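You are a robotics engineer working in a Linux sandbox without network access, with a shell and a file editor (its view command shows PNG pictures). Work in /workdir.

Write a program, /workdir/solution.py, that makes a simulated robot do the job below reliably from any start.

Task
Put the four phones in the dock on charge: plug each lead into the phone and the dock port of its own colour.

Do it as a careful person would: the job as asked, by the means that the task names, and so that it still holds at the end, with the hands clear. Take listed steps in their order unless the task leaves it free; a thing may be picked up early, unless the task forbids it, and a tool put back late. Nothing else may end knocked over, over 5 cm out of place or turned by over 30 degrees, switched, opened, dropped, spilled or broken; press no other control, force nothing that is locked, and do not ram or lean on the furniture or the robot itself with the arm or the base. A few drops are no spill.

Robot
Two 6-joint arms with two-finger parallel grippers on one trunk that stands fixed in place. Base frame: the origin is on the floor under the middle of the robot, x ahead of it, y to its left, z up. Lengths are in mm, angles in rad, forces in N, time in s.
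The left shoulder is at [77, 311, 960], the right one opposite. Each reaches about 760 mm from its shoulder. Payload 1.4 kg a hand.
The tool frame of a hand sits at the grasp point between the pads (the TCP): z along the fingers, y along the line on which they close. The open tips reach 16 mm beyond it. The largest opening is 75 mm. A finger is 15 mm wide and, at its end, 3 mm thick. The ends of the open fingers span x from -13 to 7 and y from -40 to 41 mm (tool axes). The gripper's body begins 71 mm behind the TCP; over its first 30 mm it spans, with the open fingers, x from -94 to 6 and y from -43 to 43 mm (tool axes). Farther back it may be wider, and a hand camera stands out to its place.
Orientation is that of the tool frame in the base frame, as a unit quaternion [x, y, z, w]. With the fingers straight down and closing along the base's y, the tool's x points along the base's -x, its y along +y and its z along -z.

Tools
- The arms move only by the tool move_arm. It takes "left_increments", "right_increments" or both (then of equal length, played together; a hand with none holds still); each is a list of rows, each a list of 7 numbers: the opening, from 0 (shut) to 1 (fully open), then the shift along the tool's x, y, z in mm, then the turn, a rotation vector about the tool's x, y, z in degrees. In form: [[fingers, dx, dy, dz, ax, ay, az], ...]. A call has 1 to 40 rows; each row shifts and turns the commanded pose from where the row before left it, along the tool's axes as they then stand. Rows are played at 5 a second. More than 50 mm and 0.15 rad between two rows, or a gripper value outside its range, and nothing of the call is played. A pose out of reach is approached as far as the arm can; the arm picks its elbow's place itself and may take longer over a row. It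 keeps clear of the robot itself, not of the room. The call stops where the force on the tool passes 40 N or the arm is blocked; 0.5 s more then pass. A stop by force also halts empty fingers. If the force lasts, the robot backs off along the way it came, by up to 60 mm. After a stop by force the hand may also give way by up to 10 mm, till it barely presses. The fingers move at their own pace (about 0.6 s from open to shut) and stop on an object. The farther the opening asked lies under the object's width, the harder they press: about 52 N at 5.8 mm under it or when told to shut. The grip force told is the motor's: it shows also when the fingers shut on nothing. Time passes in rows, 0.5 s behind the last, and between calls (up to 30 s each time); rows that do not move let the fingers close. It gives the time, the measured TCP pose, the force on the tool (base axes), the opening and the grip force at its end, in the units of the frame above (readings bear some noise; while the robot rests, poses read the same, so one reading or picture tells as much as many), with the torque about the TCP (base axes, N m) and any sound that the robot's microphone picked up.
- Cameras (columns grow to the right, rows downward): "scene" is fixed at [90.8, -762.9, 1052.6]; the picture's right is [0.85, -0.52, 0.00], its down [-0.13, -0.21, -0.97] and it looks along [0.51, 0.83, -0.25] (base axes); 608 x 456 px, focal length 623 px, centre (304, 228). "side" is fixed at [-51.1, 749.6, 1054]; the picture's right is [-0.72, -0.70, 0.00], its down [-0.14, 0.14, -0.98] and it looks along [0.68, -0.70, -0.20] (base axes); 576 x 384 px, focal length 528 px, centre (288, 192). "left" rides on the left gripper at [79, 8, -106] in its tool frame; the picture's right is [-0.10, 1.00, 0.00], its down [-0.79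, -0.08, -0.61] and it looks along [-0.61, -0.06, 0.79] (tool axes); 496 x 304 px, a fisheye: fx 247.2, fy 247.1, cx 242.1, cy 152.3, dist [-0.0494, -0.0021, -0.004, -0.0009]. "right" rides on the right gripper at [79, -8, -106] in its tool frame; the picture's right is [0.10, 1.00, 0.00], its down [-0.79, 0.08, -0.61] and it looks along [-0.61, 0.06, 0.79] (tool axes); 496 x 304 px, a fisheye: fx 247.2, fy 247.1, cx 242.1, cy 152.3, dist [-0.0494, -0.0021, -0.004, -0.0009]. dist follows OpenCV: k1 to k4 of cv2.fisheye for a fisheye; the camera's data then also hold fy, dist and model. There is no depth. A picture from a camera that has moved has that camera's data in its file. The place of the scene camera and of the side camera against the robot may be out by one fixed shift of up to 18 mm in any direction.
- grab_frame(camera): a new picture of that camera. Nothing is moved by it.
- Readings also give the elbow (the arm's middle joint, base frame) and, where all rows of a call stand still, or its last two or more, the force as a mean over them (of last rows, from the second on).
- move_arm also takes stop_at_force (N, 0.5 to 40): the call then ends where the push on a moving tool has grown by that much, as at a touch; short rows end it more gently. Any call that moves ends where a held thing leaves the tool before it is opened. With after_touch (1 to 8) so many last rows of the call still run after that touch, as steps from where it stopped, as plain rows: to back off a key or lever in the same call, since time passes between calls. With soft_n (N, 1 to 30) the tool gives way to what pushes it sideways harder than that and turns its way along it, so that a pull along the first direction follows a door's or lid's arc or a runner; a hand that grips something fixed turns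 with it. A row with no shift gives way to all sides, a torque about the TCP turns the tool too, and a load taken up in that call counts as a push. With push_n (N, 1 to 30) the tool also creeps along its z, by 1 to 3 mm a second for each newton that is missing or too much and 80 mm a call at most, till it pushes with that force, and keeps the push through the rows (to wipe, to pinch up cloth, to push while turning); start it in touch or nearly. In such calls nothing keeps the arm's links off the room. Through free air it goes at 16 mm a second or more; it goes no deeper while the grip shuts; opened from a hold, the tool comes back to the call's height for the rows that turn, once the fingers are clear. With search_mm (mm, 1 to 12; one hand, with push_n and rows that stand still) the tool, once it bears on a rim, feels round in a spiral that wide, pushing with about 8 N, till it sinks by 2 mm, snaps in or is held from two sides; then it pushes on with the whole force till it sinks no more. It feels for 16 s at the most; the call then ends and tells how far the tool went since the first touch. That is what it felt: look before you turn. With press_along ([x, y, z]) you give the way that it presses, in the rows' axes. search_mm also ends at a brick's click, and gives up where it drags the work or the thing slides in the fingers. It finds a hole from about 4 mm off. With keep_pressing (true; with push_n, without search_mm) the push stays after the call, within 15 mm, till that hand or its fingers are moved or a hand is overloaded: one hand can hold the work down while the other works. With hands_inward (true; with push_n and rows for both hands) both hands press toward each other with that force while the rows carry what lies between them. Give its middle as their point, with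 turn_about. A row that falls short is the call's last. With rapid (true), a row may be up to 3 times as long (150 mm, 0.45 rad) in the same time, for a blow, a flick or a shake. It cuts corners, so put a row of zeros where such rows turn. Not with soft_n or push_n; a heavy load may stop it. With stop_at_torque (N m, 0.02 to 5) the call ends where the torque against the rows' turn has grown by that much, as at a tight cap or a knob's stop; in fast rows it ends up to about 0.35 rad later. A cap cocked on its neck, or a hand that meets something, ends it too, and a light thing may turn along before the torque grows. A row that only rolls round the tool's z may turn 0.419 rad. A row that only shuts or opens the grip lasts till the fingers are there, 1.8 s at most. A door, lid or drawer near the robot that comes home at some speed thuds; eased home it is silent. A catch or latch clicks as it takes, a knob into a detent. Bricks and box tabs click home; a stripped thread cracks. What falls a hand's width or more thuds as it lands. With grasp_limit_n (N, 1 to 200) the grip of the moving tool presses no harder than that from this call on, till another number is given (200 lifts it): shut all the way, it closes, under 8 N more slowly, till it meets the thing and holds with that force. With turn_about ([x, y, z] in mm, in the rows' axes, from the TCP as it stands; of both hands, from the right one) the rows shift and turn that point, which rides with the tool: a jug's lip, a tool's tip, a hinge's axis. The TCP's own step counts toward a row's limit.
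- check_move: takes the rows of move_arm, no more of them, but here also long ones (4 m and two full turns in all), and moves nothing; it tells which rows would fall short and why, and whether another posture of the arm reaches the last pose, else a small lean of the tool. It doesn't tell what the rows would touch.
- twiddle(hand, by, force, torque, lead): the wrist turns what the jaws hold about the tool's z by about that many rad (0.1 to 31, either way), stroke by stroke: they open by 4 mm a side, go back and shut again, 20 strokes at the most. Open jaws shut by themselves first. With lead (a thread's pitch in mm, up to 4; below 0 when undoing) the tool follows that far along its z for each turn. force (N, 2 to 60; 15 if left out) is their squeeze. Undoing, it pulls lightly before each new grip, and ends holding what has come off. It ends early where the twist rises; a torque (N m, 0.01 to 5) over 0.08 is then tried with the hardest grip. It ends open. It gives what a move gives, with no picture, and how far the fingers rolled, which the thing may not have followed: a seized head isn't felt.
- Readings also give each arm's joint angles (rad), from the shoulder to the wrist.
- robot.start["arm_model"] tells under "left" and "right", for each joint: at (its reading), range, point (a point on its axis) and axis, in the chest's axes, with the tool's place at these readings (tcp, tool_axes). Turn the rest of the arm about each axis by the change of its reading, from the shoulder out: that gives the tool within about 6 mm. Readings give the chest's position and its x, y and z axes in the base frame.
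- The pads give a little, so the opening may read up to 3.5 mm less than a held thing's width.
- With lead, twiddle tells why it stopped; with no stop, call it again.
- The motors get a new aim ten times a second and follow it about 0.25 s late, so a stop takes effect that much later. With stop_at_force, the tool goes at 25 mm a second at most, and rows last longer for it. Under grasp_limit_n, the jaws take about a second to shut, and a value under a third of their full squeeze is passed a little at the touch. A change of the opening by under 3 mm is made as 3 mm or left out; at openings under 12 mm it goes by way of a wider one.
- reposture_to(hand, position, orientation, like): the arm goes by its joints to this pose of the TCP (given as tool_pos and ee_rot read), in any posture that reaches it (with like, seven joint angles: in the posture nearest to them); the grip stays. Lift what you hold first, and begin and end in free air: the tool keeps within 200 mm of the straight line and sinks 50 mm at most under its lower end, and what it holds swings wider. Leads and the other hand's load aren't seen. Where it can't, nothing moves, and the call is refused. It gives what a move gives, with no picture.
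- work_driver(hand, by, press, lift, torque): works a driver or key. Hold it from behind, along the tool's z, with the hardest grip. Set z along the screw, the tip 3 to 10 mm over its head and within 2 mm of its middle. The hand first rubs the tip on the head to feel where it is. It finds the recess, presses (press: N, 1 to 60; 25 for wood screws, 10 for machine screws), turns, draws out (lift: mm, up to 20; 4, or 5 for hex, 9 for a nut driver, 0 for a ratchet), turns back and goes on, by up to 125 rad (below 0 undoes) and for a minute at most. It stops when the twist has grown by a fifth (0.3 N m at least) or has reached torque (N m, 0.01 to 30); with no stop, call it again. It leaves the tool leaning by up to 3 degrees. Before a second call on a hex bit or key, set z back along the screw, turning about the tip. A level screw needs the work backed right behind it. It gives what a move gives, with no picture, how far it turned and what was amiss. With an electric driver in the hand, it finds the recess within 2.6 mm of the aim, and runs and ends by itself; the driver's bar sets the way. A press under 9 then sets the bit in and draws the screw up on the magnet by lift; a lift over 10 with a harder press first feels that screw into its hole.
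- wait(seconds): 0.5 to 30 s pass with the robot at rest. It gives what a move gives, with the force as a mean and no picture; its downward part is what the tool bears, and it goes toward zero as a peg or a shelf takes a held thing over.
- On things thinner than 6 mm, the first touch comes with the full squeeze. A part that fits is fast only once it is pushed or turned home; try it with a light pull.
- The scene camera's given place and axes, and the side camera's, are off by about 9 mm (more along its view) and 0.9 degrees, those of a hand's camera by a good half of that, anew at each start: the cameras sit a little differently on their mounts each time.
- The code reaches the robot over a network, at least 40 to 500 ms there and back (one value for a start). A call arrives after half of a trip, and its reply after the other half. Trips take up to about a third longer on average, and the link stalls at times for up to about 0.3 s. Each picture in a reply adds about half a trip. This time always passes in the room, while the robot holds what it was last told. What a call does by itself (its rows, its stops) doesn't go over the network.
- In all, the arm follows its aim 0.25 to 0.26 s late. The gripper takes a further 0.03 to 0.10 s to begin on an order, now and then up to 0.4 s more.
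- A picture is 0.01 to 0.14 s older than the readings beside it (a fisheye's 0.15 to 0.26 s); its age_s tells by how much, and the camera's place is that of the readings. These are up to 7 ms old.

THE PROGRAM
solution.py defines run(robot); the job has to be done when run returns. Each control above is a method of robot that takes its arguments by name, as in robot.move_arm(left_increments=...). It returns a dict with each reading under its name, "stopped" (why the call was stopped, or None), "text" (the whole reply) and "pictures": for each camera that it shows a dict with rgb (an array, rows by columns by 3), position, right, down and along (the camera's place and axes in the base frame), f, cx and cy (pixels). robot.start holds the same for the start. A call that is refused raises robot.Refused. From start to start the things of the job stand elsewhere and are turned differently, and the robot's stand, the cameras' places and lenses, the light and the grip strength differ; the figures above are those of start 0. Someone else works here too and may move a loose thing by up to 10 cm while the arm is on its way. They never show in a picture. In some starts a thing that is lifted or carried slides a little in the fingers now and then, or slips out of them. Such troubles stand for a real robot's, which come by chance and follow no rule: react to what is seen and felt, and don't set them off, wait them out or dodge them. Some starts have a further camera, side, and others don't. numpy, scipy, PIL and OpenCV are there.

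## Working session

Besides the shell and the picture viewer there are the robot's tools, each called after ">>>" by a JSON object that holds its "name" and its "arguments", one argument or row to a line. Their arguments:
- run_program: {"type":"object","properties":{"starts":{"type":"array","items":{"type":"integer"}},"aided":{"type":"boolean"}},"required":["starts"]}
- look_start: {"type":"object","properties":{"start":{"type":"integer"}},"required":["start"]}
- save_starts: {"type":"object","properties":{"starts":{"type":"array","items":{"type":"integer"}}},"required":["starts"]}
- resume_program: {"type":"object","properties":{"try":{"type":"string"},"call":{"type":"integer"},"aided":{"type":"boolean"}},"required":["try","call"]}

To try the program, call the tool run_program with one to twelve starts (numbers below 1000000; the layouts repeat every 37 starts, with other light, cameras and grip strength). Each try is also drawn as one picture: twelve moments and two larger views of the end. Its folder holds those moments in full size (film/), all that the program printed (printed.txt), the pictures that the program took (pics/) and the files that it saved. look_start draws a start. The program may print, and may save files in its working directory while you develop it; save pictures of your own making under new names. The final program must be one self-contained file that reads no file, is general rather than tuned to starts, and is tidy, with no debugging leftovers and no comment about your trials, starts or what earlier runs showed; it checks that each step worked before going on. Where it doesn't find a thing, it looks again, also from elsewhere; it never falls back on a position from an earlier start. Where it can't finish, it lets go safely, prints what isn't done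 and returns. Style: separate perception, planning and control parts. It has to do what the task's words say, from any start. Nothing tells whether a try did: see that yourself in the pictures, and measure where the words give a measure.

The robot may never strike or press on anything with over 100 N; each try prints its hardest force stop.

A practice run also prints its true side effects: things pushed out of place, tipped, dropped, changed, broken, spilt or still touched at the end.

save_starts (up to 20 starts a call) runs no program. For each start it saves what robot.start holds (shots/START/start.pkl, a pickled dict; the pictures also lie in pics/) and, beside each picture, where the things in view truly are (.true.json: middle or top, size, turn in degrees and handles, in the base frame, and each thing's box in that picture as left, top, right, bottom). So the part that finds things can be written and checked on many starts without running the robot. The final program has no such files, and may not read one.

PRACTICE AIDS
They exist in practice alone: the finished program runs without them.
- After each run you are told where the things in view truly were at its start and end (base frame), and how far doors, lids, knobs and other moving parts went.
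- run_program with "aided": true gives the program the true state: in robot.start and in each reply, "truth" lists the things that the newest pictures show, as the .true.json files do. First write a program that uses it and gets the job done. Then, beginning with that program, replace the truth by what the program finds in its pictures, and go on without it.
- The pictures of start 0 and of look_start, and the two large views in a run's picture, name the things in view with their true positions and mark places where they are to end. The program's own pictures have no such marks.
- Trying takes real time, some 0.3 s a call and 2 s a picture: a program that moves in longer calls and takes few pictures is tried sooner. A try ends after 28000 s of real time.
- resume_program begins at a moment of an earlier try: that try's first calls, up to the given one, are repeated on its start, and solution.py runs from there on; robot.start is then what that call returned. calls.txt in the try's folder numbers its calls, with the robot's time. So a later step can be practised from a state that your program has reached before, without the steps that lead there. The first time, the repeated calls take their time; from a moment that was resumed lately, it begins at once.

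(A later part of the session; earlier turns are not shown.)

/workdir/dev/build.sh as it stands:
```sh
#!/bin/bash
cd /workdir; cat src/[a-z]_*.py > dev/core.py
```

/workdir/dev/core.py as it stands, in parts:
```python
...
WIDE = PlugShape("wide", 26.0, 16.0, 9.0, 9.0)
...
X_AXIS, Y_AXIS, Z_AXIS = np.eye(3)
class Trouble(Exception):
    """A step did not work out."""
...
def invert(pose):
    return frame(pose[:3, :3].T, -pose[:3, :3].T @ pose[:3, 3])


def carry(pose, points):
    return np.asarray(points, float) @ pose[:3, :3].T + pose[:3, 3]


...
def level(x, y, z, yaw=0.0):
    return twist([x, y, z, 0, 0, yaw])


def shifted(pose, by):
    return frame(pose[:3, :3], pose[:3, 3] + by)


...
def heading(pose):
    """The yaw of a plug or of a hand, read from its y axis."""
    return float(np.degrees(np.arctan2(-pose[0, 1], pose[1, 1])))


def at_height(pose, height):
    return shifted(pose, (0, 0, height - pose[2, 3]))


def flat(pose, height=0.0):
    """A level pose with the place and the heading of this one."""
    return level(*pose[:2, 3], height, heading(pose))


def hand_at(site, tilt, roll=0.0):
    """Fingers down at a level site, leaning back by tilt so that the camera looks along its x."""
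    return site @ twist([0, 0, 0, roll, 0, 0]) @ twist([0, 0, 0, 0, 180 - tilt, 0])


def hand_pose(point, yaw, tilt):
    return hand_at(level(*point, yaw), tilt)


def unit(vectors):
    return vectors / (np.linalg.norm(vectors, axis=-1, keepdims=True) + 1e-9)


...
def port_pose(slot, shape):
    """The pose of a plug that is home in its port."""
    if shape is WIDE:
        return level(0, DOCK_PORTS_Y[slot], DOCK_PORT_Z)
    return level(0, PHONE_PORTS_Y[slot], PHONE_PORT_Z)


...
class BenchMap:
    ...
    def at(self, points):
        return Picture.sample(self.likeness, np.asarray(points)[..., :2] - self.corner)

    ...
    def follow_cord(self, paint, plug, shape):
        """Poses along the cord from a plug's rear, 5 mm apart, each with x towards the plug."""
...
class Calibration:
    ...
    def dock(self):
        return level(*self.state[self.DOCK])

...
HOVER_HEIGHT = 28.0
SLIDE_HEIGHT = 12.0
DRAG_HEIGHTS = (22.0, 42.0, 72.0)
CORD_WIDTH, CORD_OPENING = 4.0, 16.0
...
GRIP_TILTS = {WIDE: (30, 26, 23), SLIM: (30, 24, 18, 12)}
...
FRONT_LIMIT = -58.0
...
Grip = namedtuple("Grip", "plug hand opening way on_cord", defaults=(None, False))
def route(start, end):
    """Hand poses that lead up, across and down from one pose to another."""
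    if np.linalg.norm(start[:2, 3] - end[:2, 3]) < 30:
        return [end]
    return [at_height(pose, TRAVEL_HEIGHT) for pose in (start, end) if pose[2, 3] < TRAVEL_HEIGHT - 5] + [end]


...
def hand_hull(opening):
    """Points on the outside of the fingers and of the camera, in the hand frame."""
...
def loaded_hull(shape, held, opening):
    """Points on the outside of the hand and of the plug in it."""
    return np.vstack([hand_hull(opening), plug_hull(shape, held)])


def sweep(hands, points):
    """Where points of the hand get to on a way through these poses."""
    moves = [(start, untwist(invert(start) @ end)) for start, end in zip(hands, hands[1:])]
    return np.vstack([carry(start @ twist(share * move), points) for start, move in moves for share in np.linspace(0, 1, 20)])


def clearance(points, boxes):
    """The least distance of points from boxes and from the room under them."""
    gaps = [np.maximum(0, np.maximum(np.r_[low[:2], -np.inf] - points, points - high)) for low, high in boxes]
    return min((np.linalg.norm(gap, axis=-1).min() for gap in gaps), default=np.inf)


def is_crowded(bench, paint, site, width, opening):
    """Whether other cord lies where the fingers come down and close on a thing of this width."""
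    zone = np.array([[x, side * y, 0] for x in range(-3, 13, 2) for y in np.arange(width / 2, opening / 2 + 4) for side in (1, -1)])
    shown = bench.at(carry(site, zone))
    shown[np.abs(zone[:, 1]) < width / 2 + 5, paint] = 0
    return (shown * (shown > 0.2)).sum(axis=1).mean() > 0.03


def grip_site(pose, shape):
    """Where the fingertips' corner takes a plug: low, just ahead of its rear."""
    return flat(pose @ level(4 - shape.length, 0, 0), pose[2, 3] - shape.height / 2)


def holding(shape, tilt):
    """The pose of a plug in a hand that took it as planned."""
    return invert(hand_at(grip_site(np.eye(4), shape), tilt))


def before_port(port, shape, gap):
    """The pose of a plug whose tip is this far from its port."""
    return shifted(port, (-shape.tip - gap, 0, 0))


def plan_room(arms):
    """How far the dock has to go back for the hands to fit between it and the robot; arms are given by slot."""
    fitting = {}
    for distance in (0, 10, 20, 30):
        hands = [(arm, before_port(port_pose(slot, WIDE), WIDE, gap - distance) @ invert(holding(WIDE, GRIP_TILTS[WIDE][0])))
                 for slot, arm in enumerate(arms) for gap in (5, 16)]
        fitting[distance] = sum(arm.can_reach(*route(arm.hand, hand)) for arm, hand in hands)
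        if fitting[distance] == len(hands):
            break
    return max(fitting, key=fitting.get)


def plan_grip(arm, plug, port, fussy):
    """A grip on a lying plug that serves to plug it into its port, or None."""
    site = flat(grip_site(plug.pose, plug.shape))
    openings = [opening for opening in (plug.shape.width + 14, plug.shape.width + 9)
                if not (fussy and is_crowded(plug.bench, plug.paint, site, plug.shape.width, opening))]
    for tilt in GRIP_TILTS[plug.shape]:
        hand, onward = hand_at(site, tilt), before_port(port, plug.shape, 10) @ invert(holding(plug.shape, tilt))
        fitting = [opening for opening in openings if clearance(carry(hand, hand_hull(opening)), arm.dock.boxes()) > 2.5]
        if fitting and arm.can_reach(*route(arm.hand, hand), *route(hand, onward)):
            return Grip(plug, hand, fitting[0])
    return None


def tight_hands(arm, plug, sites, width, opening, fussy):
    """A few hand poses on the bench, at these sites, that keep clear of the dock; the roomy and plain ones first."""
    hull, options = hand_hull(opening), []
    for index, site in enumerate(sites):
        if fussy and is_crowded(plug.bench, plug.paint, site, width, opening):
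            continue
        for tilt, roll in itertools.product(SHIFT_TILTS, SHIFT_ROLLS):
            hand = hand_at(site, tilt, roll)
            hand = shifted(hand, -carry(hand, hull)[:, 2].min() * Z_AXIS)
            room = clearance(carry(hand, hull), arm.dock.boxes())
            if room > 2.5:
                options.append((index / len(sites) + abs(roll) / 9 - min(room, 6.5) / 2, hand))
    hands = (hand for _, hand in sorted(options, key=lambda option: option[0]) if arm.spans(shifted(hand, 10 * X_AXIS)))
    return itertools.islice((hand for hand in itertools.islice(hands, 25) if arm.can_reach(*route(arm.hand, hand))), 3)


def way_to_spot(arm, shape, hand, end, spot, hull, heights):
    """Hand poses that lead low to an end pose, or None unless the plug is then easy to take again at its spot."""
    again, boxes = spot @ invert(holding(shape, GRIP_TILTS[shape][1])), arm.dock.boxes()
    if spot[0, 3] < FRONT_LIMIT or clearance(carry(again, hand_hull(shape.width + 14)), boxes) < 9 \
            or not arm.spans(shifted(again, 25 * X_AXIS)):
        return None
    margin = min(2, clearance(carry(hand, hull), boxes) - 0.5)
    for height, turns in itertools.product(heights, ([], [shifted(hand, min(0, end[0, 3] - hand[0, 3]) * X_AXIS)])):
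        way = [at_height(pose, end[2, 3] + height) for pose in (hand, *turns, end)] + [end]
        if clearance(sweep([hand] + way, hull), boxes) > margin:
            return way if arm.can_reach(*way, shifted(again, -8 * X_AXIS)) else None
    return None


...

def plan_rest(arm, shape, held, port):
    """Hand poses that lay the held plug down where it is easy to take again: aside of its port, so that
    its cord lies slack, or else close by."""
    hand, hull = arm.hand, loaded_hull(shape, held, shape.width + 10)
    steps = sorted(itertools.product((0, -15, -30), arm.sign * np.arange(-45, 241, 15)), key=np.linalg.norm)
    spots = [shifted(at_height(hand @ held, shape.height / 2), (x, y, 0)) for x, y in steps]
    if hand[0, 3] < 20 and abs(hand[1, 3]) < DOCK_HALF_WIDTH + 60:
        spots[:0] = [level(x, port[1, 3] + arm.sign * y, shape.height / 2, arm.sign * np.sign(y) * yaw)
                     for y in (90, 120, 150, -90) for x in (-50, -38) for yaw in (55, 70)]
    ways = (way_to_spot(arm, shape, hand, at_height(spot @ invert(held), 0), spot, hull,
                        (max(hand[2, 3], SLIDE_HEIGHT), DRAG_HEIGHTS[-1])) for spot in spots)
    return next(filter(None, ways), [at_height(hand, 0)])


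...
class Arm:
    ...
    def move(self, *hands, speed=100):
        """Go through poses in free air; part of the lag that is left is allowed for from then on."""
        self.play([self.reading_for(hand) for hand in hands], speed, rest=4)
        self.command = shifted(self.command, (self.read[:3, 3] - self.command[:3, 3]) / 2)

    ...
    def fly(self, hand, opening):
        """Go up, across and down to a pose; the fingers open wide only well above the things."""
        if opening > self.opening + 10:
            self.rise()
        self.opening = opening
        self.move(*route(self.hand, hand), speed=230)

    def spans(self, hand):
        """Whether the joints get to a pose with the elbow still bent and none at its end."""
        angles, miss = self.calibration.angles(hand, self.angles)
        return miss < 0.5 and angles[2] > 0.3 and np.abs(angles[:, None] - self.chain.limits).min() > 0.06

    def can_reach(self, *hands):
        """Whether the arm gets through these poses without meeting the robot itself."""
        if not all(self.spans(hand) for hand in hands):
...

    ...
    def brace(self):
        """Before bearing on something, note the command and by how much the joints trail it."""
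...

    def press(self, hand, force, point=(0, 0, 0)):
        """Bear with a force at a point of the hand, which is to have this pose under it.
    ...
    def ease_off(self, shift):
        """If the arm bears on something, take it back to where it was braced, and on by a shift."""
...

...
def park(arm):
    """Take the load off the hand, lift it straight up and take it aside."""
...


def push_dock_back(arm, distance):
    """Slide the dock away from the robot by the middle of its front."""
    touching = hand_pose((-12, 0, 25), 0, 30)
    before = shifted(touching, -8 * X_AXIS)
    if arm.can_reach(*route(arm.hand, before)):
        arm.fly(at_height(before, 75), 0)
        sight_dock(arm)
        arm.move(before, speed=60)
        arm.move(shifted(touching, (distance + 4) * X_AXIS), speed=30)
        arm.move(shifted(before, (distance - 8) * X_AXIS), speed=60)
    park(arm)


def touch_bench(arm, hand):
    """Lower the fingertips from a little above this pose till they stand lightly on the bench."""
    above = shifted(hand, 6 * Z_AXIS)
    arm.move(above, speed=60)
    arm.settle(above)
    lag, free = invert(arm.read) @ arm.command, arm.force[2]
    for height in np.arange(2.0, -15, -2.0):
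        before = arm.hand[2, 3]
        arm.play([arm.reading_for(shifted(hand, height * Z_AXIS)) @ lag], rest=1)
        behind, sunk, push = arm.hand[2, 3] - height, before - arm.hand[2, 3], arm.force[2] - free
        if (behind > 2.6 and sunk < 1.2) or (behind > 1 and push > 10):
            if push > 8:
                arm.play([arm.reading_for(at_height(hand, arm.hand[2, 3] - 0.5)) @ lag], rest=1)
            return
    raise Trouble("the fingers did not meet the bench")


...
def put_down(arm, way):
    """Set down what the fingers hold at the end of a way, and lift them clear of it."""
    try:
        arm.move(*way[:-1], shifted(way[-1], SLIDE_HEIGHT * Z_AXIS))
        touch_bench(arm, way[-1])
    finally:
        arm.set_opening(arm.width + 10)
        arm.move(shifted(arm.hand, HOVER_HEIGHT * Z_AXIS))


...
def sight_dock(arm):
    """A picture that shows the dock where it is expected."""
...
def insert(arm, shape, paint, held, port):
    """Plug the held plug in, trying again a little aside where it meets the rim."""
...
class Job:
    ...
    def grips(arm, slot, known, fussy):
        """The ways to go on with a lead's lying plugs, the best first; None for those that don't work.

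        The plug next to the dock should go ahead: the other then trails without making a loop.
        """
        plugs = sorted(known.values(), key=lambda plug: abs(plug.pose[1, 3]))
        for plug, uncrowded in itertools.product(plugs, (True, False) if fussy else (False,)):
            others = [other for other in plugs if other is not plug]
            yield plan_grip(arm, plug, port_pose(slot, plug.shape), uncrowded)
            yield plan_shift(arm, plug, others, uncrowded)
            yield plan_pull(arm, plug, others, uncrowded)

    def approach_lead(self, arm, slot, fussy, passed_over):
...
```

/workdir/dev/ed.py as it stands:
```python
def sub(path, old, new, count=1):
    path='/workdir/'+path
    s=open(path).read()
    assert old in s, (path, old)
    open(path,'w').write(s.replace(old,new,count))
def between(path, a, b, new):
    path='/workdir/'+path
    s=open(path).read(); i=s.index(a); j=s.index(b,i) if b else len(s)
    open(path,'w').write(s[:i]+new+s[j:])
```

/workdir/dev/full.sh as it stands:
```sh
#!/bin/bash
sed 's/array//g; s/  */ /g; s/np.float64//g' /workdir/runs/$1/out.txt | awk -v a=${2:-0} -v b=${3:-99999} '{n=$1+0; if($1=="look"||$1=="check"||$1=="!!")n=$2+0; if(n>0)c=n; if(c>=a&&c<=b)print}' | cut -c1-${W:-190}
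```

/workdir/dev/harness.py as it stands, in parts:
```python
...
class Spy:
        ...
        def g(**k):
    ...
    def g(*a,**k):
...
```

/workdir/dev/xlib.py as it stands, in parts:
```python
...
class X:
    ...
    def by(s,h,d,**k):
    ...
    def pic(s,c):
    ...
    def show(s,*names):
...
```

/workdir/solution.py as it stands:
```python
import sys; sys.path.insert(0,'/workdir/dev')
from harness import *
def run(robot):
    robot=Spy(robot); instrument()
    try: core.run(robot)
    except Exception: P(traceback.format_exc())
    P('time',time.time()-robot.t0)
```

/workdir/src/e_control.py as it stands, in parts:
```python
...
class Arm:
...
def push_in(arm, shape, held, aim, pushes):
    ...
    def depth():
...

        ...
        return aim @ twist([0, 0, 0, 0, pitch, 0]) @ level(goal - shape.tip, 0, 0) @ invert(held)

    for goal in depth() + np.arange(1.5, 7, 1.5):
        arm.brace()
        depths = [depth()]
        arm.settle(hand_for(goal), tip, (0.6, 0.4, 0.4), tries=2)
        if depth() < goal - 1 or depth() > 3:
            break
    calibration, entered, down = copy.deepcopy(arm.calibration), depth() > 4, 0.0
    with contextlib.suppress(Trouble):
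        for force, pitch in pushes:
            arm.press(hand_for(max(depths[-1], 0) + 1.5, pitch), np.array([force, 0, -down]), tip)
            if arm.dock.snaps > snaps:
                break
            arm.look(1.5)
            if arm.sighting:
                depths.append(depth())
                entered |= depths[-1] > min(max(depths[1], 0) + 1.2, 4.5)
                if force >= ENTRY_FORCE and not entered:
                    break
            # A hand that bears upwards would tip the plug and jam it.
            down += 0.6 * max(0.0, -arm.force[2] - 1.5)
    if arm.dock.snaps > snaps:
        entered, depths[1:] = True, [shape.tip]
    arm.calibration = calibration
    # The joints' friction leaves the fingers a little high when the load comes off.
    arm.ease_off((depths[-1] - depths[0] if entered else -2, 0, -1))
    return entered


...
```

```bash
cd /workdir/dev; grep located ../runs/023_start32/out.txt ../runs/022_start32/out.txt | cut -c1-150; cat > exp_push.py <<'EOF'
import sys; sys.path.insert(0,'/workdir/dev')
from xlib import *
def run(robot):
    x=X(robot); x.g['left']=0.
    print(x.cmd['left'][:3,3], robot.start['left_force'])
    x.pic('scene'); x.show('charging dock'); print(x.T['wide purple plug'] if 'wide purple plug' in x.T else x.T.keys())
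    for k in range(14):
        r=x.by('left',np.array([4,0,0.]),extra=1)
        if k%3==2: x.pic('scene'); x.show('charging dock')
        if r['stopped']: break
    x.pic('scene'); x.show('charging dock'); x.pic('left'); x.pic('right')
EOF
cp exp_push.py ../solution.py
```

```text
../runs/023_start32/out.txt:20 located left [447.5  56.9 714.5   5.4   0.1   0.6   0.2  -1.   -1.7   2.1] [0.4 4.6 8.4]
../runs/023_start32/out.txt:40 located right [464.3  57.  711.7   5.2   0.2   0.3   0.4  -3.7   2.1   0.1] [  4.5 -10.6   2.5]
../runs/022_start32/out.txt:20 located left [447.4  57.3 713.6   5.4   0.1   0.8   0.3  -1.1  -1.6   2.1] [0.4 4.5 8.6]
../runs/022_start32/out.txt:40 located right [464.8  57.7 711.1   5.    0.2   0.3   0.4  -3.8   2.1   0.3] [  4.5 -10.6   2.5]
```

>>> {"name": "resume_program", "arguments": {
  "try": "025_start29",
  "call": 78,
  "aided": true
}}

```text
start 29: the program ran to its end; ended at 79 s after 20 calls; force stops 1, the hardest at 41 N; side effects: ch purple is still touched; picture: runs/026_start29/film.png
truly, at the start (base frame, mm): yellow lead middle [379.0, 390.0, 722.0]; wide yellow plug middle [466.0, 406.0, 724.0], turned -94.0 degrees; slim yellow plug middle [463.0, 364.0, 724.0], turned -94.0 degrees; purple lead middle [432.0, 286.0, 722.0]; wide purple plug middle [516.0, 313.0, 724.0], turned -86.0 degrees; slim purple plug middle [519.0, 271.0, 724.0], turned -86.0 degrees; green lead middle [351.0, -195.0, 722.0]; wide green plug middle [436.0, -171.0, 724.0], turned -88.0 degrees; slim green plug middle [438.0, -213.0, 724.0], turned -88.0 degrees; orange lead middle [309.0, -321.0, 722.0]; wide orange plug middle [389.0, -286.0, 724.0], turned -80.0 degrees; slim orange plug middle [397.0,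 -327.0, 724.0], turned -80.0 degrees; orange phone middle [410.0, -70.0, 771.0], turned -93.0 degrees; green phone middle [414.0, 11.0, 771.0], turned -93.0 degrees; purple phone middle [418.0, 93.0, 771.0], turned -93.0 degrees; charging dock middle [419.0, 52.0, 748.0], turned -93.0 degrees
truly, at the end (base frame, mm): yellow lead middle [379.0, 390.0, 722.0]; wide yellow plug middle [466.0, 406.0, 724.0], turned -94.0 degrees; slim yellow plug middle [463.0, 364.0, 724.0], turned -94.0 degrees; purple lead middle [432.0, 286.0, 722.0]; wide purple plug middle [516.0, 313.0, 724.0], turned -86.0 degrees; slim purple plug middle [519.0, 271.0, 724.0], turned -86.0 degrees; green lead middle [351.0, -195.0, 722.0]; wide green plug middle [436.0, -171.0, 724.0], turned -88.0 degrees; slim green plug middle [438.0, -213.0, 724.0], turned -88.0 degrees; orange lead middle [309.0, -321.0, 722.0]; wide orange plug middle [389.0, -286.0, 724.0], turned -80.0 degrees; slim orange plug middle [397.0, -327.0, 724.0], turned -80.0 degrees; charging dock middle [419.0, 52.0, 748.0], turned -93.0 degrees; purple phone middle [418.0, 94.0, 771.0], turned -93.0 degrees; green phone middle [414.0, 11.0, 771.0], turned -93.0 degrees; yellow phone middle [422.0, 175.0, 771.0], turned -93.0 degrees
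truly, parts that move: curing lamp key slides from 0 (shut) to 2 (open) mm: -0 at the start, -0 to -0 on the way, -0 at the end
[323.2  51.4 763.3] [-0.8, 0.2, 2.1]
       charging dock [419.0, 52.0, 748.0] -93.0 0 [720.0, 777.0]
{'name': 'wide purple plug', 'centre': [516.0, 313.0, 724.0], 'size': [16.0, 9.0, 45.0], 'yaw': -86.0, 'tilt': 90, 'foot_top_z': [720.0, 729.0]}
2 l t 66.2 p [326.9  51.5 763.6] err [-0.3  0.1  0.3] [ 0.08 -0.11  0.14] F [-1.3, 1.6, 1.8] w 0.0 
3 l t 67.2 p [331.2  51.7 764. ] err [0.  0.3 0.7] [ 0.08 -0.22  0.15] F [-2.6, 0.9, 2.1] w 0.0 
4 l t 68.2 p [331.4  52.1 763.8] err [-3.8  0.7  0.5] [ 0.37  1.07 -0.4 ] F [-5.6, 2.2, 6.1] w 0.0 
       charging dock [419.0, 52.0, 748.0] -93.0 0 [720.0, 777.0]
6 l t 69.5 p [331.4  52.4 763.6] err [-7.8  1.   0.3] [ 0.78  2.   -0.55] F [-8.5, 1.8, 11.0] w 0.0 
7 l t 70.5 p [331.6  52.8 763.4] err [-11.6   1.4   0.1] [ 0.92  2.79 -1.01] F [-11.9, 3.1, 16.2] w 0.0 
8 l t 71.5 p [332.2  53.5 763.3] err [-15.    2.1   0. ] [ 1.    3.62 -1.25] F [-14.5, 1.8, 20.5] w 0.0 
       charging dock [419.0, 52.0, 748.0] -93.0 0 [720.0, 777.0]
10 l t 72.7 p [332.5  53.8 763.5] err [-18.7   2.4   0.2] [ 1.    4.67 -1.63] F [-15.4, 2.5, 22.6] w 0.0 
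11 l t 73.7 p [332.8  53.9 763.4] err [-22.4   2.5   0.1] [ 1.14  5.72 -1.63] F [-17.3, 2.3, 25.7] w 0.0 
12 l t 74.8 p [333.1  54.4 763.4] err [-26.1   3.    0.1] [ 0.98  6.64 -2.29] F [-19.1, 2.2, 29.3] w 0.0 
       charging dock [419.0, 52.0, 748.0] -93.0 0 [720.0, 777.0]
14 l t 75.9 p [333.1  54.5 763.3] err [-30.1   3.1   0. ] [ 1.03  7.46 -2.42] F [-20.3, 2.6, 31.8] w 0.0 
15 l t 77.0 p [333.2  54.8 763.3] err [-34.    3.4   0. ] [ 0.97  8.38 -2.58] F [-20.6, 1.3, 32.2] w 0.0 
16 l t 77.9 p [326.1  56.3 762.6] err [-45.1   4.9  -0.7] [ 1.09 10.57 -3.32] F [-2.3, 0.3, 3.3] w 0.0 stopped in row 2 (left hand): the force on the tool passed its limit at 41 N (the readings are from after the stop); the commanded pose is now the measured one
     ['stops so far: 1, the hardest at 41 N', 'stopped in row 2 (left hand): the force on the tool passed its limit at 41 N (the readings are from after the stop); the commanded pose is now the measured one']
       charging dock [419.0, 52.0, 748.0] -93.0 0 [720.0, 777.0]
       charging dock [419.0, 52.0, 748.0] -93.0 0 [720.0, 777.0]
```

```bash
cd /workdir/dev; cp stub_main.py ../solution.py; cat > /tmp/e5.py <<'EOF'
import sys; sys.path.insert(0,'/workdir/dev')
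from ed import *
E='src/e_control.py'; D='src/d_planning.py'; J='src/f_job.py'
between(E,'def push_dock_back','def touch_bench','''def push_dock_back(arm, distance):
    """Slide the dock away from the robot by the middle of its front, pushing no harder than it takes."""
    touching = hand_pose((-12, 0, 25), 0, 30)
    before = shifted(touching, -8 * X_AXIS)
    if not arm.can_reach(*route(arm.hand, before)):
        raise Trouble("there is no room to push the dock back")
    arm.fly(at_height(before, 75), 0)
    sight_dock(arm)
    arm.move(before, speed=60)
    arm.brace()
    force, pushed = 4.0, 0.0
    while pushed < distance + 2 and force < 30:
        arm.press(shifted(touching, (pushed + 3) * X_AXIS), force * X_AXIS)
        earlier, pushed = pushed, max(0.0, arm.hand[0, 3] - touching[0, 3])
        force += 3.0 * (pushed < earlier + 2)
    arm.ease_off((pushed - 4) * X_AXIS)
    park(arm)


''')
sub(D,'SLIDE_HEIGHT = 12.0\n','SHOVE_HEIGHT, SLIDE_HEIGHT = 3.0, 12.0\n')
between(D,'def plan_grip(','def tight_hands','''def port_approach(shape, port, tilt, gap):
    """The pose of a hand that holds a plug as planned, this far before its port."""
    return before_port(port, shape, gap) @ invert(holding(shape, tilt))


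def plan_room(arms):
    """How far the dock has to go back for the hands to fit between it and the robot; arms are given by slot."""
    fitting = {}
    for distance in (0, 10, 20, 30):
        hands = [(arm, port_approach(WIDE, port_pose(slot, WIDE), GRIP_TILTS[WIDE][0], gap - distance))
                 for slot, arm in enumerate(arms) for gap in (5, 16)]
        fitting[distance] = sum(arm.can_reach(*route(arm.hand, hand)) for arm, hand in hands)
        if fitting[distance] == len(hands):
            break
    return max(fitting, key=fitting.get)


def plan_grip(arm, plug, port, fussy):
    """A grip on a lying plug that serves to plug it into its port, or None."""
    site = flat(grip_site(plug.pose, plug.shape))
    openings = [opening for opening in (plug.shape.width + 14, plug.shape.width + 9)
                if not (fussy and is_crowded(plug.bench, plug.paint, site, plug.shape.width, opening))]
    for gap, tilt in itertools.product((10, 4), GRIP_TILTS[plug.shape]):
        hand = hand_at(site, tilt)
        fitting = [opening for opening in openings if clearance(carry(hand, hand_hull(opening)), arm.dock.boxes()) > 2.5]
        if fitting and arm.can_reach(*route(arm.hand, hand), *route(hand, port_approach(plug.shape, port, tilt, gap))):
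            return Grip(plug, hand, fitting[0])
    return None


''')
s=open('/workdir/'+D).read(); i=s.index('def plan_room'); j=s.index('def port_approach'); open('/workdir/'+D,'w').write(s[:i]+s[j:])
between(D,'def way_to_spot','def plan_rest','''def retaking(shape, spot):
    return spot @ invert(holding(shape, GRIP_TILTS[shape][1]))


def is_easy(arm, shape, spot):
    """Whether a plug that lies here can be taken for plugging in with room and reach to spare."""
    hand = retaking(shape, spot)
    return spot[0, 3] > FRONT_LIMIT and clearance(carry(hand, hand_hull(shape.width + 9)), arm.dock.boxes()) > 8 \\
        and arm.spans(shifted(hand, 25 * X_AXIS))


def way_to_spot(arm, shape, hand, end, spot, hull, heights):
    """Hand poses that lead low to an end pose; None unless the plug is then easy to take again at its spot."""
    if not is_easy(arm, shape, spot):
        return None
    boxes = arm.dock.boxes()
    margin = min(2, clearance(carry(hand, hull), boxes) - 0.5)
    for height, turns in itertools.product(heights, ([], [shifted(hand, min(0, end[0, 3] - hand[0, 3]) * X_AXIS)])):
        way = [at_height(pose, end[2, 3] + height) for pose in (hand, *turns, end)] + [end]
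        if clearance(sweep([hand] + way, hull), boxes) > margin:
            return way if arm.can_reach(*way, shifted(retaking(shape, spot), -8 * X_AXIS)) else None
    return None


def free_steps(plug, others, fussy):
    """Shifts along the bench, the shortest first, that keep a plug off its lead's other end and, if fussy, off other leads."""
    zone = carry(plug.pose, [[x, y, 0] for x in range(-30, 10, 3) for y in range(-18, 19, 3)])
    strands = np.array([carry(other.pose, -x * X_AXIS) for other in others for x in range(-10, 130, 5)]).reshape(-1, 1, 3)
    steps = [np.array([x, y, 0.0]) for x in range(-195, 31, 15) for y in range(-90, 91, 15) if np.hypot(x, y) > 20]
    for step in sorted(steps, key=np.linalg.norm):
        if np.all(np.linalg.norm(strands - zone - step, axis=-1) > 4) \\
                and not (fussy and np.delete(plug.bench.at(zone + step), plug.paint, axis=1).sum(axis=1).mean() > 0.02):
            yield step


def plan_shift(arm, plug, others, fussy):
    """A grip on a plug's body, from either end, and a way to a spot where it is easier to take; or None.

    A plug that lies too near the dock is shoved away from it so low that the fingers push its neighbours aside.
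    """
    shape, opening = plug.shape, plug.shape.width + 9
    lying = flat(plug.pose, shape.height / 2)
    sites = [flat(lying @ level(x, 0, 0, turn)) for x, turn in ((4 - shape.length, 0), (-12, 0), (-4, 180), (12 - shape.length, 180))]
    shoves = [] if is_easy(arm, shape, lying) else np.outer(np.arange(10, 36, 5), np.sign(lying[1, 3]) * Y_AXIS)
    steps = [(step, SHOVE_HEIGHT) for step in shoves] + [(step, SLIDE_HEIGHT) for step in free_steps(plug, others, fussy)]
    for hand in tight_hands(arm, plug, sites, shape.width, opening, fussy):
        held = invert(hand) @ lying
        for (step, height), limit in itertools.product(steps, (55, 25)):
            spot = level(*lying[:3, 3] + step, np.clip(heading(lying), -limit, limit))
            way = way_to_spot(arm, shape, hand, spot @ invert(held), spot, loaded_hull(shape, held, opening), [height])
            if way:
                return Grip(plug, hand, opening, way)
    return None


def plan_pull(arm, plug, others, fussy):
    """A pinch on a plug's cord and a way that draws the plug to where it is easier to take; or None."""
    lying = flat(plug.pose, plug.shape.height / 2)
    sites = plug.bench.follow_cord(plug.paint, plug.pose, plug.shape)[2::2]
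    steps = [step for step in free_steps(plug, others, fussy) if unit(step) @ lying[:3, 0] < -0.65]
    for hand in tight_hands(arm, plug, sites, CORD_WIDTH, CORD_OPENING, fussy):
        for step in (step for step in steps if unit(step) @ flat(hand)[:3, 0] < -0.65):
            end = shifted(hand, step + 20 * unit(step))
            way = way_to_spot(arm, plug.shape, hand, end, shifted(lying, step), hand_hull(CORD_OPENING), [SLIDE_HEIGHT])
            if way:
                return Grip(plug, hand, CORD_OPENING, way, on_cord=True)
    return None


''')
sub(E,'''        arm.move(*way[:-1], shifted(way[-1], SLIDE_HEIGHT * Z_AXIS))
        touch_bench(arm, way[-1])
''','''        arm.move(*way[:-1])
        touch_bench(arm, way[-1])
''')
sub(D,'''    return next(filter(None, ways), [at_height(hand, 0)])''','''    return next(filter(None, ways), [at_height(hand, SLIDE_HEIGHT), at_height(hand, 0)])''')
sub(J,'''            others = [other for other in plugs if other is not plug]
            yield plan_grip(arm, plug, port_pose(slot, plug.shape), uncrowded)
            yield plan_shift(arm, plug, others, uncrowded)
            yield plan_pull(arm, plug, others, uncrowded)
''','''            port, others = port_pose(slot, plug.shape), [other for other in plugs if other is not plug]
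            yield plan_grip(arm, plug, port, uncrowded)
            if arm.can_reach(*route(arm.hand, port_approach(plug.shape, port, GRIP_TILTS[plug.shape][-1], 4))):
                yield plan_shift(arm, plug, others, uncrowded)
                yield plan_pull(arm, plug, others, uncrowded)
''')
EOF
python /tmp/e5.py; bash build.sh; grep -n "def plan_room\|def port_approach\|def plan_grip" core.py;  W=200 ./full.sh 025_start29 95 114;  W=200 ./full.sh 025_start29 205 229;  W=200 ./full.sh 025_start29 365 391
```

```text
822:def port_approach(shape, port, tilt, gap):
827:def plan_room(arms):
839:def plan_grip(arm, plug, port, fussy):
 look 95 left [163. 220. 31. 1. -7. -0.] [0. 0. 0. 0. 0. 0.] None
 95 plugs purple [('wide', ([170., 259., 5., 7.]), 0.99), ('slim', ([176., 217., 3., 5.]), 0.71)]
 96 grip [157. 215. 0. 5. -12. 0.] 27.0
 104 touch [153. 214.2 0.6 5. -11.5 0.3] aim [154.1 214.7] [2.5 0.1 4.9]
 look 105 left [153. 214. 1. 5. -12. 0.] [0. 0. 0. 0. 0. 0.] None
 112 touch [154.9 215.1 0.2 5.1 -11.5 0.4] aim [155.2 215. ] [-4.1 0.4 5.7]
 look 113 left [155. 215. 0. 5. -12. 0.] [0. 0. 0. 0. 0. 0.] None
114 picked slim w 12.0 [ 0.5 -0.8 -0.5] (0.73, 0.79)
 205 plugs purple [('wide', ([-35., 234., 4., 56.]), 0.68)]
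 check 206 left hand would fall short: row 4 (row 4: the arm would meet the robot's body; short by 60.0 mm and 0.0 rad; no clear posture reaches the last pose from here; i
 check 207 left hand would fall short: row 4 (row 4: the arm would meet the robot's body; short by 47.0 mm and 0.0 rad; no clear posture reaches the last pose from here; i
 208 grip [-47. 216. 0. 56. -23. 0.] 30.0
 213 touch [-47.9 214.3 2.3 55.9 -22.8 0.4] aim [-48.2 213.8] [-0.4 -2.3 10.3]
 219 touch [-49.1 211.2 2.1 55.9 -23.4 -0.3] aim [-50.5 210.9] [ 0.4 -0.5 2.8]
 227 touch [-52.2 210.8 0.6 54.2 -22.9 0.5] aim [-50.6 210.7] [-3.3 -0.6 18.6]
229 picked wide w 14.7 [ 0.9 -1. 0.1] (0.91, 0.91)
 365 lined up [-1.6 0.5 -0.2 0.2 0.3 -0.1] (111, 0.96) [-1.1 0.3 -1. ] (([-27., 165., 22.]), 0, 91)
 367 tip~ [-0.5 -0.6 -0. ] F [1. 0.9 0.1]
 369 tip~ [ 1.6 -0.3 -0.3] F [-2. 0.6 0.1]
 371 tip~ [ 2.2 0.4 -0.4] F [-1.5 -0.1 -0.2]
 373 tip~ [ 2.8 0.2 -0.7] F [ 0.6 -0.2 -0.7]
 375 tip [ 2.1 -0.1 -0.6 -0.1 0.5 0.4] F [-4.1 0.6 -7.6] (([-23., 164., 22.]), 0, 91)
 377 tip [ 2.1 -0. -0.5 -0.2 0.3 0.6] F [-2.4 -0.4 -7.8] (([-23., 164., 22.]), 0, 91)
 379 tip [ 2.9 0.2 -0.5 -0. 0.2 0.4] F [-8.9 1.4 -6.1] (([-23., 164., 22.]), 0, 91)
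 381 tip [ 4.2 0.2 -0.8 0.1 0.1 0.2] F [-9.9 -0.9 -4.5] (([-21., 164., 22.]), 0, 91)
 383 tip [ 4.4 0.2 -0.7 0.1 0.3 0.3] F [-12.7 1.7 -4.4] (([-21., 164., 22.]), 0, 91)
 385 tip [ 5.9 0.1 -0.7 0.2 -0. 0.1] F [-11.8 0. -6.1] (([-19., 164., 22.]), 0, 91)
 387 tip [ 6.4 0.1 -0.8 0.2 0.5 0.1] F [-12.5 -0.9 1.7] (([-19., 164., 22.]), 0, 91)
 389 tip [ 6.7 0. -1. 0.2 4.4 0. ] F [-15.8 -1.1 -2.9] (([-18., 165., 23.]), 0, 87)
 390 heard: snap
 391 pushed True [-1.2 0.2 0.4] (([-15., 165., 22.]), 0, 91)
```

```bash
cd /workdir/dev; cat > /tmp/e6.py <<'EOF'
import sys; sys.path.insert(0,'/workdir/dev')
from ed import *
E='src/e_control.py'
sub(E,"calibration, entered, down = copy.deepcopy(arm.calibration), depth() > 4, 0.0","calibration, entered, trim = copy.deepcopy(arm.calibration), depth() > 4, np.zeros(3)")
sub(E,"np.array([force, 0, -down]), tip)","force * X_AXIS + trim, tip)")
sub(E,'''            # A hand that bears upwards would tip the plug and jam it.
            down += 0.6 * max(0.0, -arm.force[2] - 1.5)
''','''            # Make up for what the felt push lacks; a hand that bears upwards would tip the plug and jam it.
            lacking = force * X_AXIS + arm.force @ arm.calibration.dock[:3, :3]
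            trim = np.clip(trim + 0.6 * (lacking - np.clip(lacking, -1.5, 1.5)), (0, 0, -10), (9, 0, 0))
''')
EOF
python /tmp/e6.py; bash build.sh
```

```text
(no output)
```

>>> {"name": "run_program", "arguments": {
  "starts": [29,15,14,17,3,0],
  "aided": true
}}

```text
start 29: the program ran to its end; ended at 985 s after 892 calls; force stops 1, the hardest at 40 N; side effects: none; picture: runs/027_start29/film.png
truly, at the start (base frame, mm): yellow lead middle [379.0, 390.0, 722.0]; wide yellow plug middle [466.0, 406.0, 724.0], turned -94.0 degrees; slim yellow plug middle [463.0, 364.0, 724.0], turned -94.0 degrees; purple lead middle [432.0, 286.0, 722.0]; wide purple plug middle [516.0, 313.0, 724.0], turned -86.0 degrees; slim purple plug middle [519.0, 271.0, 724.0], turned -86.0 degrees; green lead middle [351.0, -195.0, 722.0]; wide green plug middle [436.0, -171.0, 724.0], turned -88.0 degrees; slim green plug middle [438.0, -213.0, 724.0], turned -88.0 degrees; orange lead middle [309.0, -321.0, 722.0]; wide orange plug middle [389.0, -286.0, 724.0], turned -80.0 degrees; slim orange plug middle [397.0, -327.0, 724.0], turned -80.0 degrees; orange phone middle [410.0, -70.0, 771.0], turned -93.0 degrees; green phone middle [414.0, 11.0, 771.0], turned -93.0 degrees; purple phone middle [418.0, 93.0, 771.0], turned -93.0 degrees; charging dock middle [419.0, 52.0, 748.0], turned -93.0 degrees
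truly, at the end (base frame, mm): yellow lead middle [258.0, 206.0, 743.0]; wide yellow plug middle [343.0, 221.0, 742.0], turned -93.0 degrees; slim yellow plug middle [341.0, 180.0, 771.0], turned -93.0 degrees; purple lead middle [254.0, 123.0, 743.0]; wide purple plug middle [339.0, 139.0, 742.0], turned -93.0 degrees; slim purple plug middle [337.0, 98.0, 771.0], turned -93.0 degrees; green lead middle [255.0, 18.0, 736.0]; wide green plug middle [283.0, -65.0, 724.0], turned -165.0 degrees; slim green plug middle [332.0, 15.0, 771.0], turned -93.0 degrees; orange lead middle [248.0, -68.0, 735.0]; wide orange plug middle [266.0, -155.0, 724.0], turned -171.0 degrees; slim orange plug middle [328.0, -67.0, 771.0], turned -93.0 degrees; orange phone middle [410.0, -71.0, 771.0], turned -93.0 degrees; yellow phone middle [423.0, 176.0, 771.0], turned -93.0 degrees; curing lamp key middle [595.0, 340.0, 784.0], slid to -0.0 (shut 0.0, open 2.0); ultraviolet curing lamp middle [595.0, 380.0, 752.0], turned -90.0 degrees
truly, parts that move: curing lamp key slides from 0 (shut) to 2 (open) mm: -0 at the start, -0 to -0 on the way, -0 at the end
Setback: the left arm was held up.
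Setback: the left arm was held up.
Setback: the left arm was held up.
Setback: the left arm was held up.
Not done: the wide plug of the green lead is not in its port.
Not done: the wide plug of the orange lead is not in its port.

start 15: the program ran to its end; ended at 1387 s after 2313 calls; force stops 1, the hardest at 42 N; side effects: none; picture: runs/027_start15/film.png
truly, at the start (base frame, mm): yellow lead middle [374.0, 391.0, 722.0]; wide yellow plug middle [443.0, 445.0, 724.0], turned -66.0 degrees; slim yellow plug middle [461.0, 407.0, 724.0], turned -66.0 degrees; purple lead middle [339.0, 300.0, 722.0]; wide purple plug middle [419.0, 336.0, 724.0], turned -80.0 degrees; slim purple plug middle [427.0, 295.0, 724.0], turned -80.0 degrees; green lead middle [479.0, -146.0, 722.0]; wide green plug middle [567.0, -138.0, 724.0], turned -99.0 degrees; slim green plug middle [561.0, -180.0, 724.0], turned -99.0 degrees; orange lead middle [358.0, -246.0, 722.0]; wide orange plug middle [443.0, -269.0, 724.0], turned -119.0 degrees; slim orange plug middle [422.0, -306.0, 724.0], turned -119.0 degrees; yellow phone middle [414.0, 170.0, 771.0], turned -90.0 degrees; purple phone middle [414.0, 88.0, 771.0], turned -90.0 degrees; orange phone middle [414.0, -75.0, 772.0], turned -90.0 degrees; green phone middle [414.0, 6.0, 772.0], turned -90.0 degrees
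truly, at the end (base frame, mm): yellow lead middle [296.0, 243.0, 743.0]; wide yellow plug middle [382.0, 247.0, 742.0], turned -101.0 degrees; slim yellow plug middle [373.0, 205.0, 771.0], turned -101.0 degrees; purple lead middle [279.0, 161.0, 744.0]; wide purple plug middle [366.0, 166.0, 742.0], turned -101.0 degrees; slim purple plug middle [358.0, 127.0, 771.0], turned -101.0 degrees; green lead middle [376.0, -93.0, 727.0]; wide green plug middle [506.0, -147.0, 725.0], turned 28.0 degrees; slim green plug middle [302.0, -33.0, 727.0], turned 85.0 degrees; orange lead middle [262.0, -5.0, 735.0]; wide orange plug middle [288.0, -88.0, 724.0], turned -169.0 degrees; slim orange plug middle [326.0, -36.0, 772.0], turned -101.0 degrees; curing lamp key middle [595.0, 340.0, 784.0], slid to -0.0 (shut 0.0, open 2.0); ultraviolet curing lamp middle [595.0, 380.0, 752.0], turned -90.0 degrees; yellow phone middle [454.0, 190.0, 771.0], turned -101.0 degrees; orange phone middle [407.0, -52.0, 772.0], turned -101.0 degrees
truly, parts that move: curing lamp key slides from 0 (shut) to 2 (open) mm: -0 at the start, -0 to -0 on the way, -0 at the end; new phone battery pull tab turns from -9 (shut) to 180 (open) degrees: -9 at the start, -9 to -9 on the way, -9 at the end; scrap drawer slides from 0 (shut) to 105 (open) mm: 0 at the start, 0 to 0 on the way, 0 at the end; brackets drawer slides from 0 (shut) to 105 (open) mm: 0 at the start, 0 to 0 on the way, 0 at the end; ports drawer slides from 0 (shut) to 105 (open) mm: 0 at the start, 0 to 0 on the way, 0 at the end; bath start key slides from 0 (shut) to 2 (open) mm: -0 at the start, -0 to -0 on the way, -0 at the end; ultrasonic bath lid turns from 0 (shut) to 100 (open) degrees: -0 at the start, -0 to -0 on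 the way, -0 at the end
Setback: the right arm was held up.
Setback: the right arm was held up.
Setback: the plug is not between the fingers.
Setback: the plug is not between the fingers.
Setback: the plug is not between the fingers.
Setback: the plug is not between the fingers.
Not done: the slim plug of the yellow lead is not in its port.
Not done: the wide plug of the green lead is not in its port.
Not done: the slim plug of the green lead is not in its port.
Not done: the wide plug of the orange lead is not in its port.

start 14: the program ran to its end; ended at 1214 s after 943 calls; force stops 1, the hardest at 40 N; side effects: none; picture: runs/027_start14/film.png
truly, at the start (base frame, mm): yellow lead middle [356.0, 498.0, 722.0]; wide yellow plug middle [418.0, 560.0, 724.0], turned -59.0 degrees; slim yellow plug middle [440.0, 524.0, 724.0], turned -59.0 degrees; purple lead middle [415.0, 446.0, 722.0]; wide purple plug middle [499.0, 473.0, 724.0], turned -86.0 degrees; slim purple plug middle [502.0, 431.0, 724.0], turned -86.0 degrees; green lead middle [463.0, -69.0, 722.0]; wide green plug middle [545.0, -31.0, 724.0], turned -86.0 degrees; slim green plug middle [548.0, -73.0, 724.0], turned -86.0 degrees; orange lead middle [350.0, -202.0, 722.0]; wide orange plug middle [418.0, -146.0, 724.0], turned -64.0 degrees; slim orange plug middle [437.0, -183.0, 724.0], turned -64.0 degrees; yellow phone middle [427.0, 268.0, 771.0], turned -91.0 degrees; purple phone middle [425.0, 186.0, 771.0], turned -91.0 degrees; orange phone middle [420.0, 22.0, 771.0], turned -91.0 degrees; green phone middle [422.0, 104.0, 771.0], turned -91.0 degrees
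truly, at the end (base frame, mm): yellow lead middle [282.0, 304.0, 742.0]; wide yellow plug middle [367.0, 318.0, 742.0], turned -96.0 degrees; slim yellow plug middle [363.0, 276.0, 771.0], turned -95.0 degrees; purple lead middle [275.0, 226.0, 742.0]; wide purple plug middle [360.0, 236.0, 742.0], turned -95.0 degrees; slim purple plug middle [357.0, 196.0, 771.0], turned -95.0 degrees; green lead middle [266.0, 97.0, 751.0]; wide green plug middle [345.0, 74.0, 742.0], turned -98.0 degrees; slim green plug middle [350.0, 113.0, 771.0], turned -94.0 degrees; orange lead middle [261.0, 15.0, 746.0]; wide orange plug middle [339.0, -9.0, 742.0], turned -95.0 degrees; slim orange plug middle [343.0, 31.0, 771.0], turned -95.0 degrees; curing lamp key middle [595.0, 440.0, 784.0], slid to -0.0 (shut 0.0, open 2.0); yellow phone middle [446.0, 269.0, 771.0], turned -95.0 degrees; ultraviolet curing lamp middle [595.0, 480.0, 752.0], turned -90.0 degrees; orange phone middle [425.0, 24.0, 771.0], turned -95.0 degrees
truly, parts that move: curing lamp key slides from 0 (shut) to 2 (open) mm: -0 at the start, -0 to -0 on the way, -0 at the end
Setback: the left arm was held up.
Setback: the left arm was held up.
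Setback: the left arm was held up.

start 17: the program ran to its end; ended at 693 s after 575 calls; force stops 0; side effects: none; picture: runs/027_start17/film.png
truly, at the start (base frame, mm): yellow lead middle [421.0, 327.0, 722.0]; wide yellow plug middle [509.0, 338.0, 724.0], turned -97.0 degrees; slim yellow plug middle [504.0, 296.0, 724.0], turned -97.0 degrees; purple lead middle [483.0, 261.0, 722.0]; wide purple plug middle [571.0, 243.0, 724.0], turned -119.0 degrees; slim purple plug middle [551.0, 206.0, 724.0], turned -119.0 degrees; green lead middle [446.0, -300.0, 722.0]; wide green plug middle [531.0, -277.0, 724.0], turned -88.0 degrees; slim green plug middle [532.0, -319.0, 724.0], turned -88.0 degrees; orange lead middle [427.0, -418.0, 722.0]; wide orange plug middle [506.0, -380.0, 724.0], turned -78.0 degrees; slim orange plug middle [515.0, -421.0, 724.0], turned -78.0 degrees; orange phone middle [485.0, -164.0, 771.0], turned -86.0 degrees; green phone middle [480.0, -82.0, 771.0], turned -86.0 degrees; yellow phone middle [469.0, 82.0, 771.0], turned -86.0 degrees; purple phone middle [475.0, 0.0, 771.0], turned -86.0 degrees
truly, at the end (base frame, mm): yellow lead middle [303.0, 93.0, 742.0]; wide yellow plug middle [385.0, 117.0, 742.0], turned -86.0 degrees; slim yellow plug middle [388.0, 77.0, 771.0], turned -86.0 degrees; purple lead middle [309.0, 7.0, 742.0]; wide purple plug middle [391.0, 36.0, 742.0], turned -86.0 degrees; slim purple plug middle [393.0, -5.0, 771.0], turned -86.0 degrees; green lead middle [320.0, -117.0, 746.0]; wide green plug middle [401.0, -128.0, 742.0], turned -87.0 degrees; slim green plug middle [399.0, -89.0, 771.0], turned -86.0 degrees; orange lead middle [326.0, -199.0, 747.0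]; wide orange plug middle [406.0, -210.0, 743.0], turned -88.0 degrees; slim orange plug middle [404.0, -170.0, 771.0], turned -86.0 degrees; yellow phone middle [470.0, 82.0, 771.0], turned -86.0 degrees; orange phone middle [486.0, -164.0, 771.0], turned -86.0 degrees; microfibre cloth middle [646.0, -377.0, 723.0], its own corners [[715.0, -444.0, 723.0], [711.0, -314.0, 725.0], [581.0, -313.0, 723.0], [585.0, -442.0, 723.0]], 100% lying open; curing lamp key middle [645.0, 240.0, 784.0], slid to -0.0 (shut 0.0, open 2.0)
truly, parts that move: curing lamp key slides from 0 (shut) to 2 (open) mm: -0 at the start, -0 to -0 on the way, -0 at the end

start 3: the program ran to its end; ended at 1209 s after 1022 calls; force stops 0; side effects: none; picture: runs/027_start3/film.png
truly, at the start (base frame, mm): yellow lead middle [345.0, 436.0, 722.0]; wide yellow plug middle [424.0, 474.0, 724.0], turned -78.0 degrees; slim yellow plug middle [433.0, 433.0, 724.0], turned -78.0 degrees; purple lead middle [410.0, 351.0, 722.0]; wide purple plug middle [494.0, 377.0, 724.0], turned -86.0 degrees; slim purple plug middle [497.0, 336.0, 724.0], turned -86.0 degrees; green lead middle [414.0, -127.0, 722.0]; wide green plug middle [497.0, -98.0, 724.0], turned -85.0 degrees; slim green plug middle [502.0, -140.0, 724.0], turned -85.0 degrees; orange lead middle [282.0, -249.0, 722.0]; wide orange plug middle [346.0, -189.0, 724.0], turned -61.0 degrees; slim orange plug middle [367.0, -226.0, 724.0], turned -61.0 degrees; yellow phone middle [447.0, 245.0, 771.0], turned -93.0 degrees; orange phone middle [435.0, -1.0, 771.0], turned -93.0 degrees; purple phone middle [443.0, 163.0, 771.0], turned -93.0 degrees; green phone middle [439.0, 81.0, 771.0], turned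 -93.0 degrees
truly, at the end (base frame, mm): yellow lead middle [282.0, 269.0, 742.0]; wide yellow plug middle [367.0, 289.0, 742.0], turned -91.0 degrees; slim yellow plug middle [365.0, 249.0, 771.0], turned -93.0 degrees; purple lead middle [280.0, 193.0, 740.0]; wide purple plug middle [363.0, 208.0, 742.0], turned -93.0 degrees; slim purple plug middle [362.0, 167.0, 771.0], turned -93.0 degrees; green lead middle [278.0, 61.0, 744.0]; wide green plug middle [356.0, 44.0, 742.0], turned -93.0 degrees; slim green plug middle [358.0, 84.0, 771.0], turned -92.0 degrees; orange lead middle [273.0, -14.0, 746.0]; wide orange plug middle [352.0, -38.0, 742.0], turned -93.0 degrees; slim orange plug middle [354.0, 3.0, 771.0], turned -93.0 degrees; curing lamp key middle [595.0, 390.0, 784.0], slid to -0.0 (shut 0.0, open 2.0); yellow phone middle [448.0, 245.0, 771.0], turned -93.0 degrees; orange phone middle [436.0, -1.0, 771.0], turned -93.0 degrees; ultraviolet curing lamp middle [595.0, 430.0, 752.0], turned -90.0 degrees
truly, parts that move: curing lamp key slides from 0 (shut) to 2 (open) mm: -0 at the start, -0 to -0 on the way, -0 at the end; ultrasonic bath lid turns from 0 (shut) to 100 (open) degrees: -0 at the start, -0 to -0 on the way, -0 at the end; bath start key slides from 0 (shut) to 2 (open) mm: -0 at the start, -0 to -0 on the way, -0 at the end

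start 0: the program ran to its end; ended at 1170 s after 704 calls; force stops 0; side effects: none; picture: runs/027_start0/film.png
truly, at the start (base frame, mm): yellow lead middle [561.0, 348.0, 722.0]; wide yellow plug middle [623.0, 411.0, 724.0], turned -58.0 degrees; slim yellow plug middle [645.0, 375.0, 724.0], turned -58.0 degrees; purple lead middle [439.0, 256.0, 722.0]; wide purple plug middle [526.0, 267.0, 724.0], turned -96.0 degrees; slim purple plug middle [522.0, 225.0, 724.0], turned -96.0 degrees; green lead middle [677.0, -239.0, 722.0]; wide green plug middle [757.0, -203.0, 724.0], turned -80.0 degrees; slim green plug middle [765.0, -244.0, 724.0], turned -80.0 degrees; orange lead middle [518.0, -383.0, 722.0]; wide orange plug middle [590.0, -331.0, 724.0], turned -68.0 degrees; slim orange plug middle [606.0, -370.0, 724.0], turned -68.0 degrees; orange phone middle [557.0, -122.0, 771.0], turned -94.0 degrees; green phone middle [562.0, -40.0, 771.0], turned -94.0 degrees; charging dock middle [568.0, 0.0, 748.0], turned -94.0 degrees; purple phone middle [567.0, 42.0, 771.0], turned -94.0 degrees
truly, at the end (base frame, mm): yellow lead middle [409.0, 156.0, 743.0]; wide yellow plug middle [494.0, 170.0, 742.0], turned -94.0 degrees; slim yellow plug middle [491.0, 129.0, 771.0], turned -94.0 degrees; purple lead middle [402.0, 73.0, 742.0]; wide purple plug middle [488.0, 88.0, 742.0], turned -94.0 degrees; slim purple plug middle [483.0, 49.0, 771.0], turned -94.0 degrees; green lead middle [399.0, -53.0, 746.0]; wide green plug middle [478.0, -76.0, 742.0], turned -94.0 degrees; slim green plug middle [481.0, -36.0, 771.0], turned -93.0 degrees; orange lead middle [394.0, -139.0, 746.0]; wide orange plug middle [473.0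, -158.0, 742.0], turned -94.0 degrees; slim orange plug middle [475.0, -118.0, 771.0], turned -93.0 degrees; orange phone middle [557.0, -123.0, 771.0], turned -93.0 degrees; yellow phone middle [573.0, 124.0, 771.0], turned -94.0 degrees; ultraviolet curing lamp middle [745.0, 330.0, 752.0], turned -90.0 degrees; green circuit board middle [725.0, 180.0, 721.0], turned 85.0 degrees
truly, parts that move: curing lamp key slides from 0 (shut) to 2 (open) mm: -0 at the start, -0 to -0 on the way, -0 at the end
```

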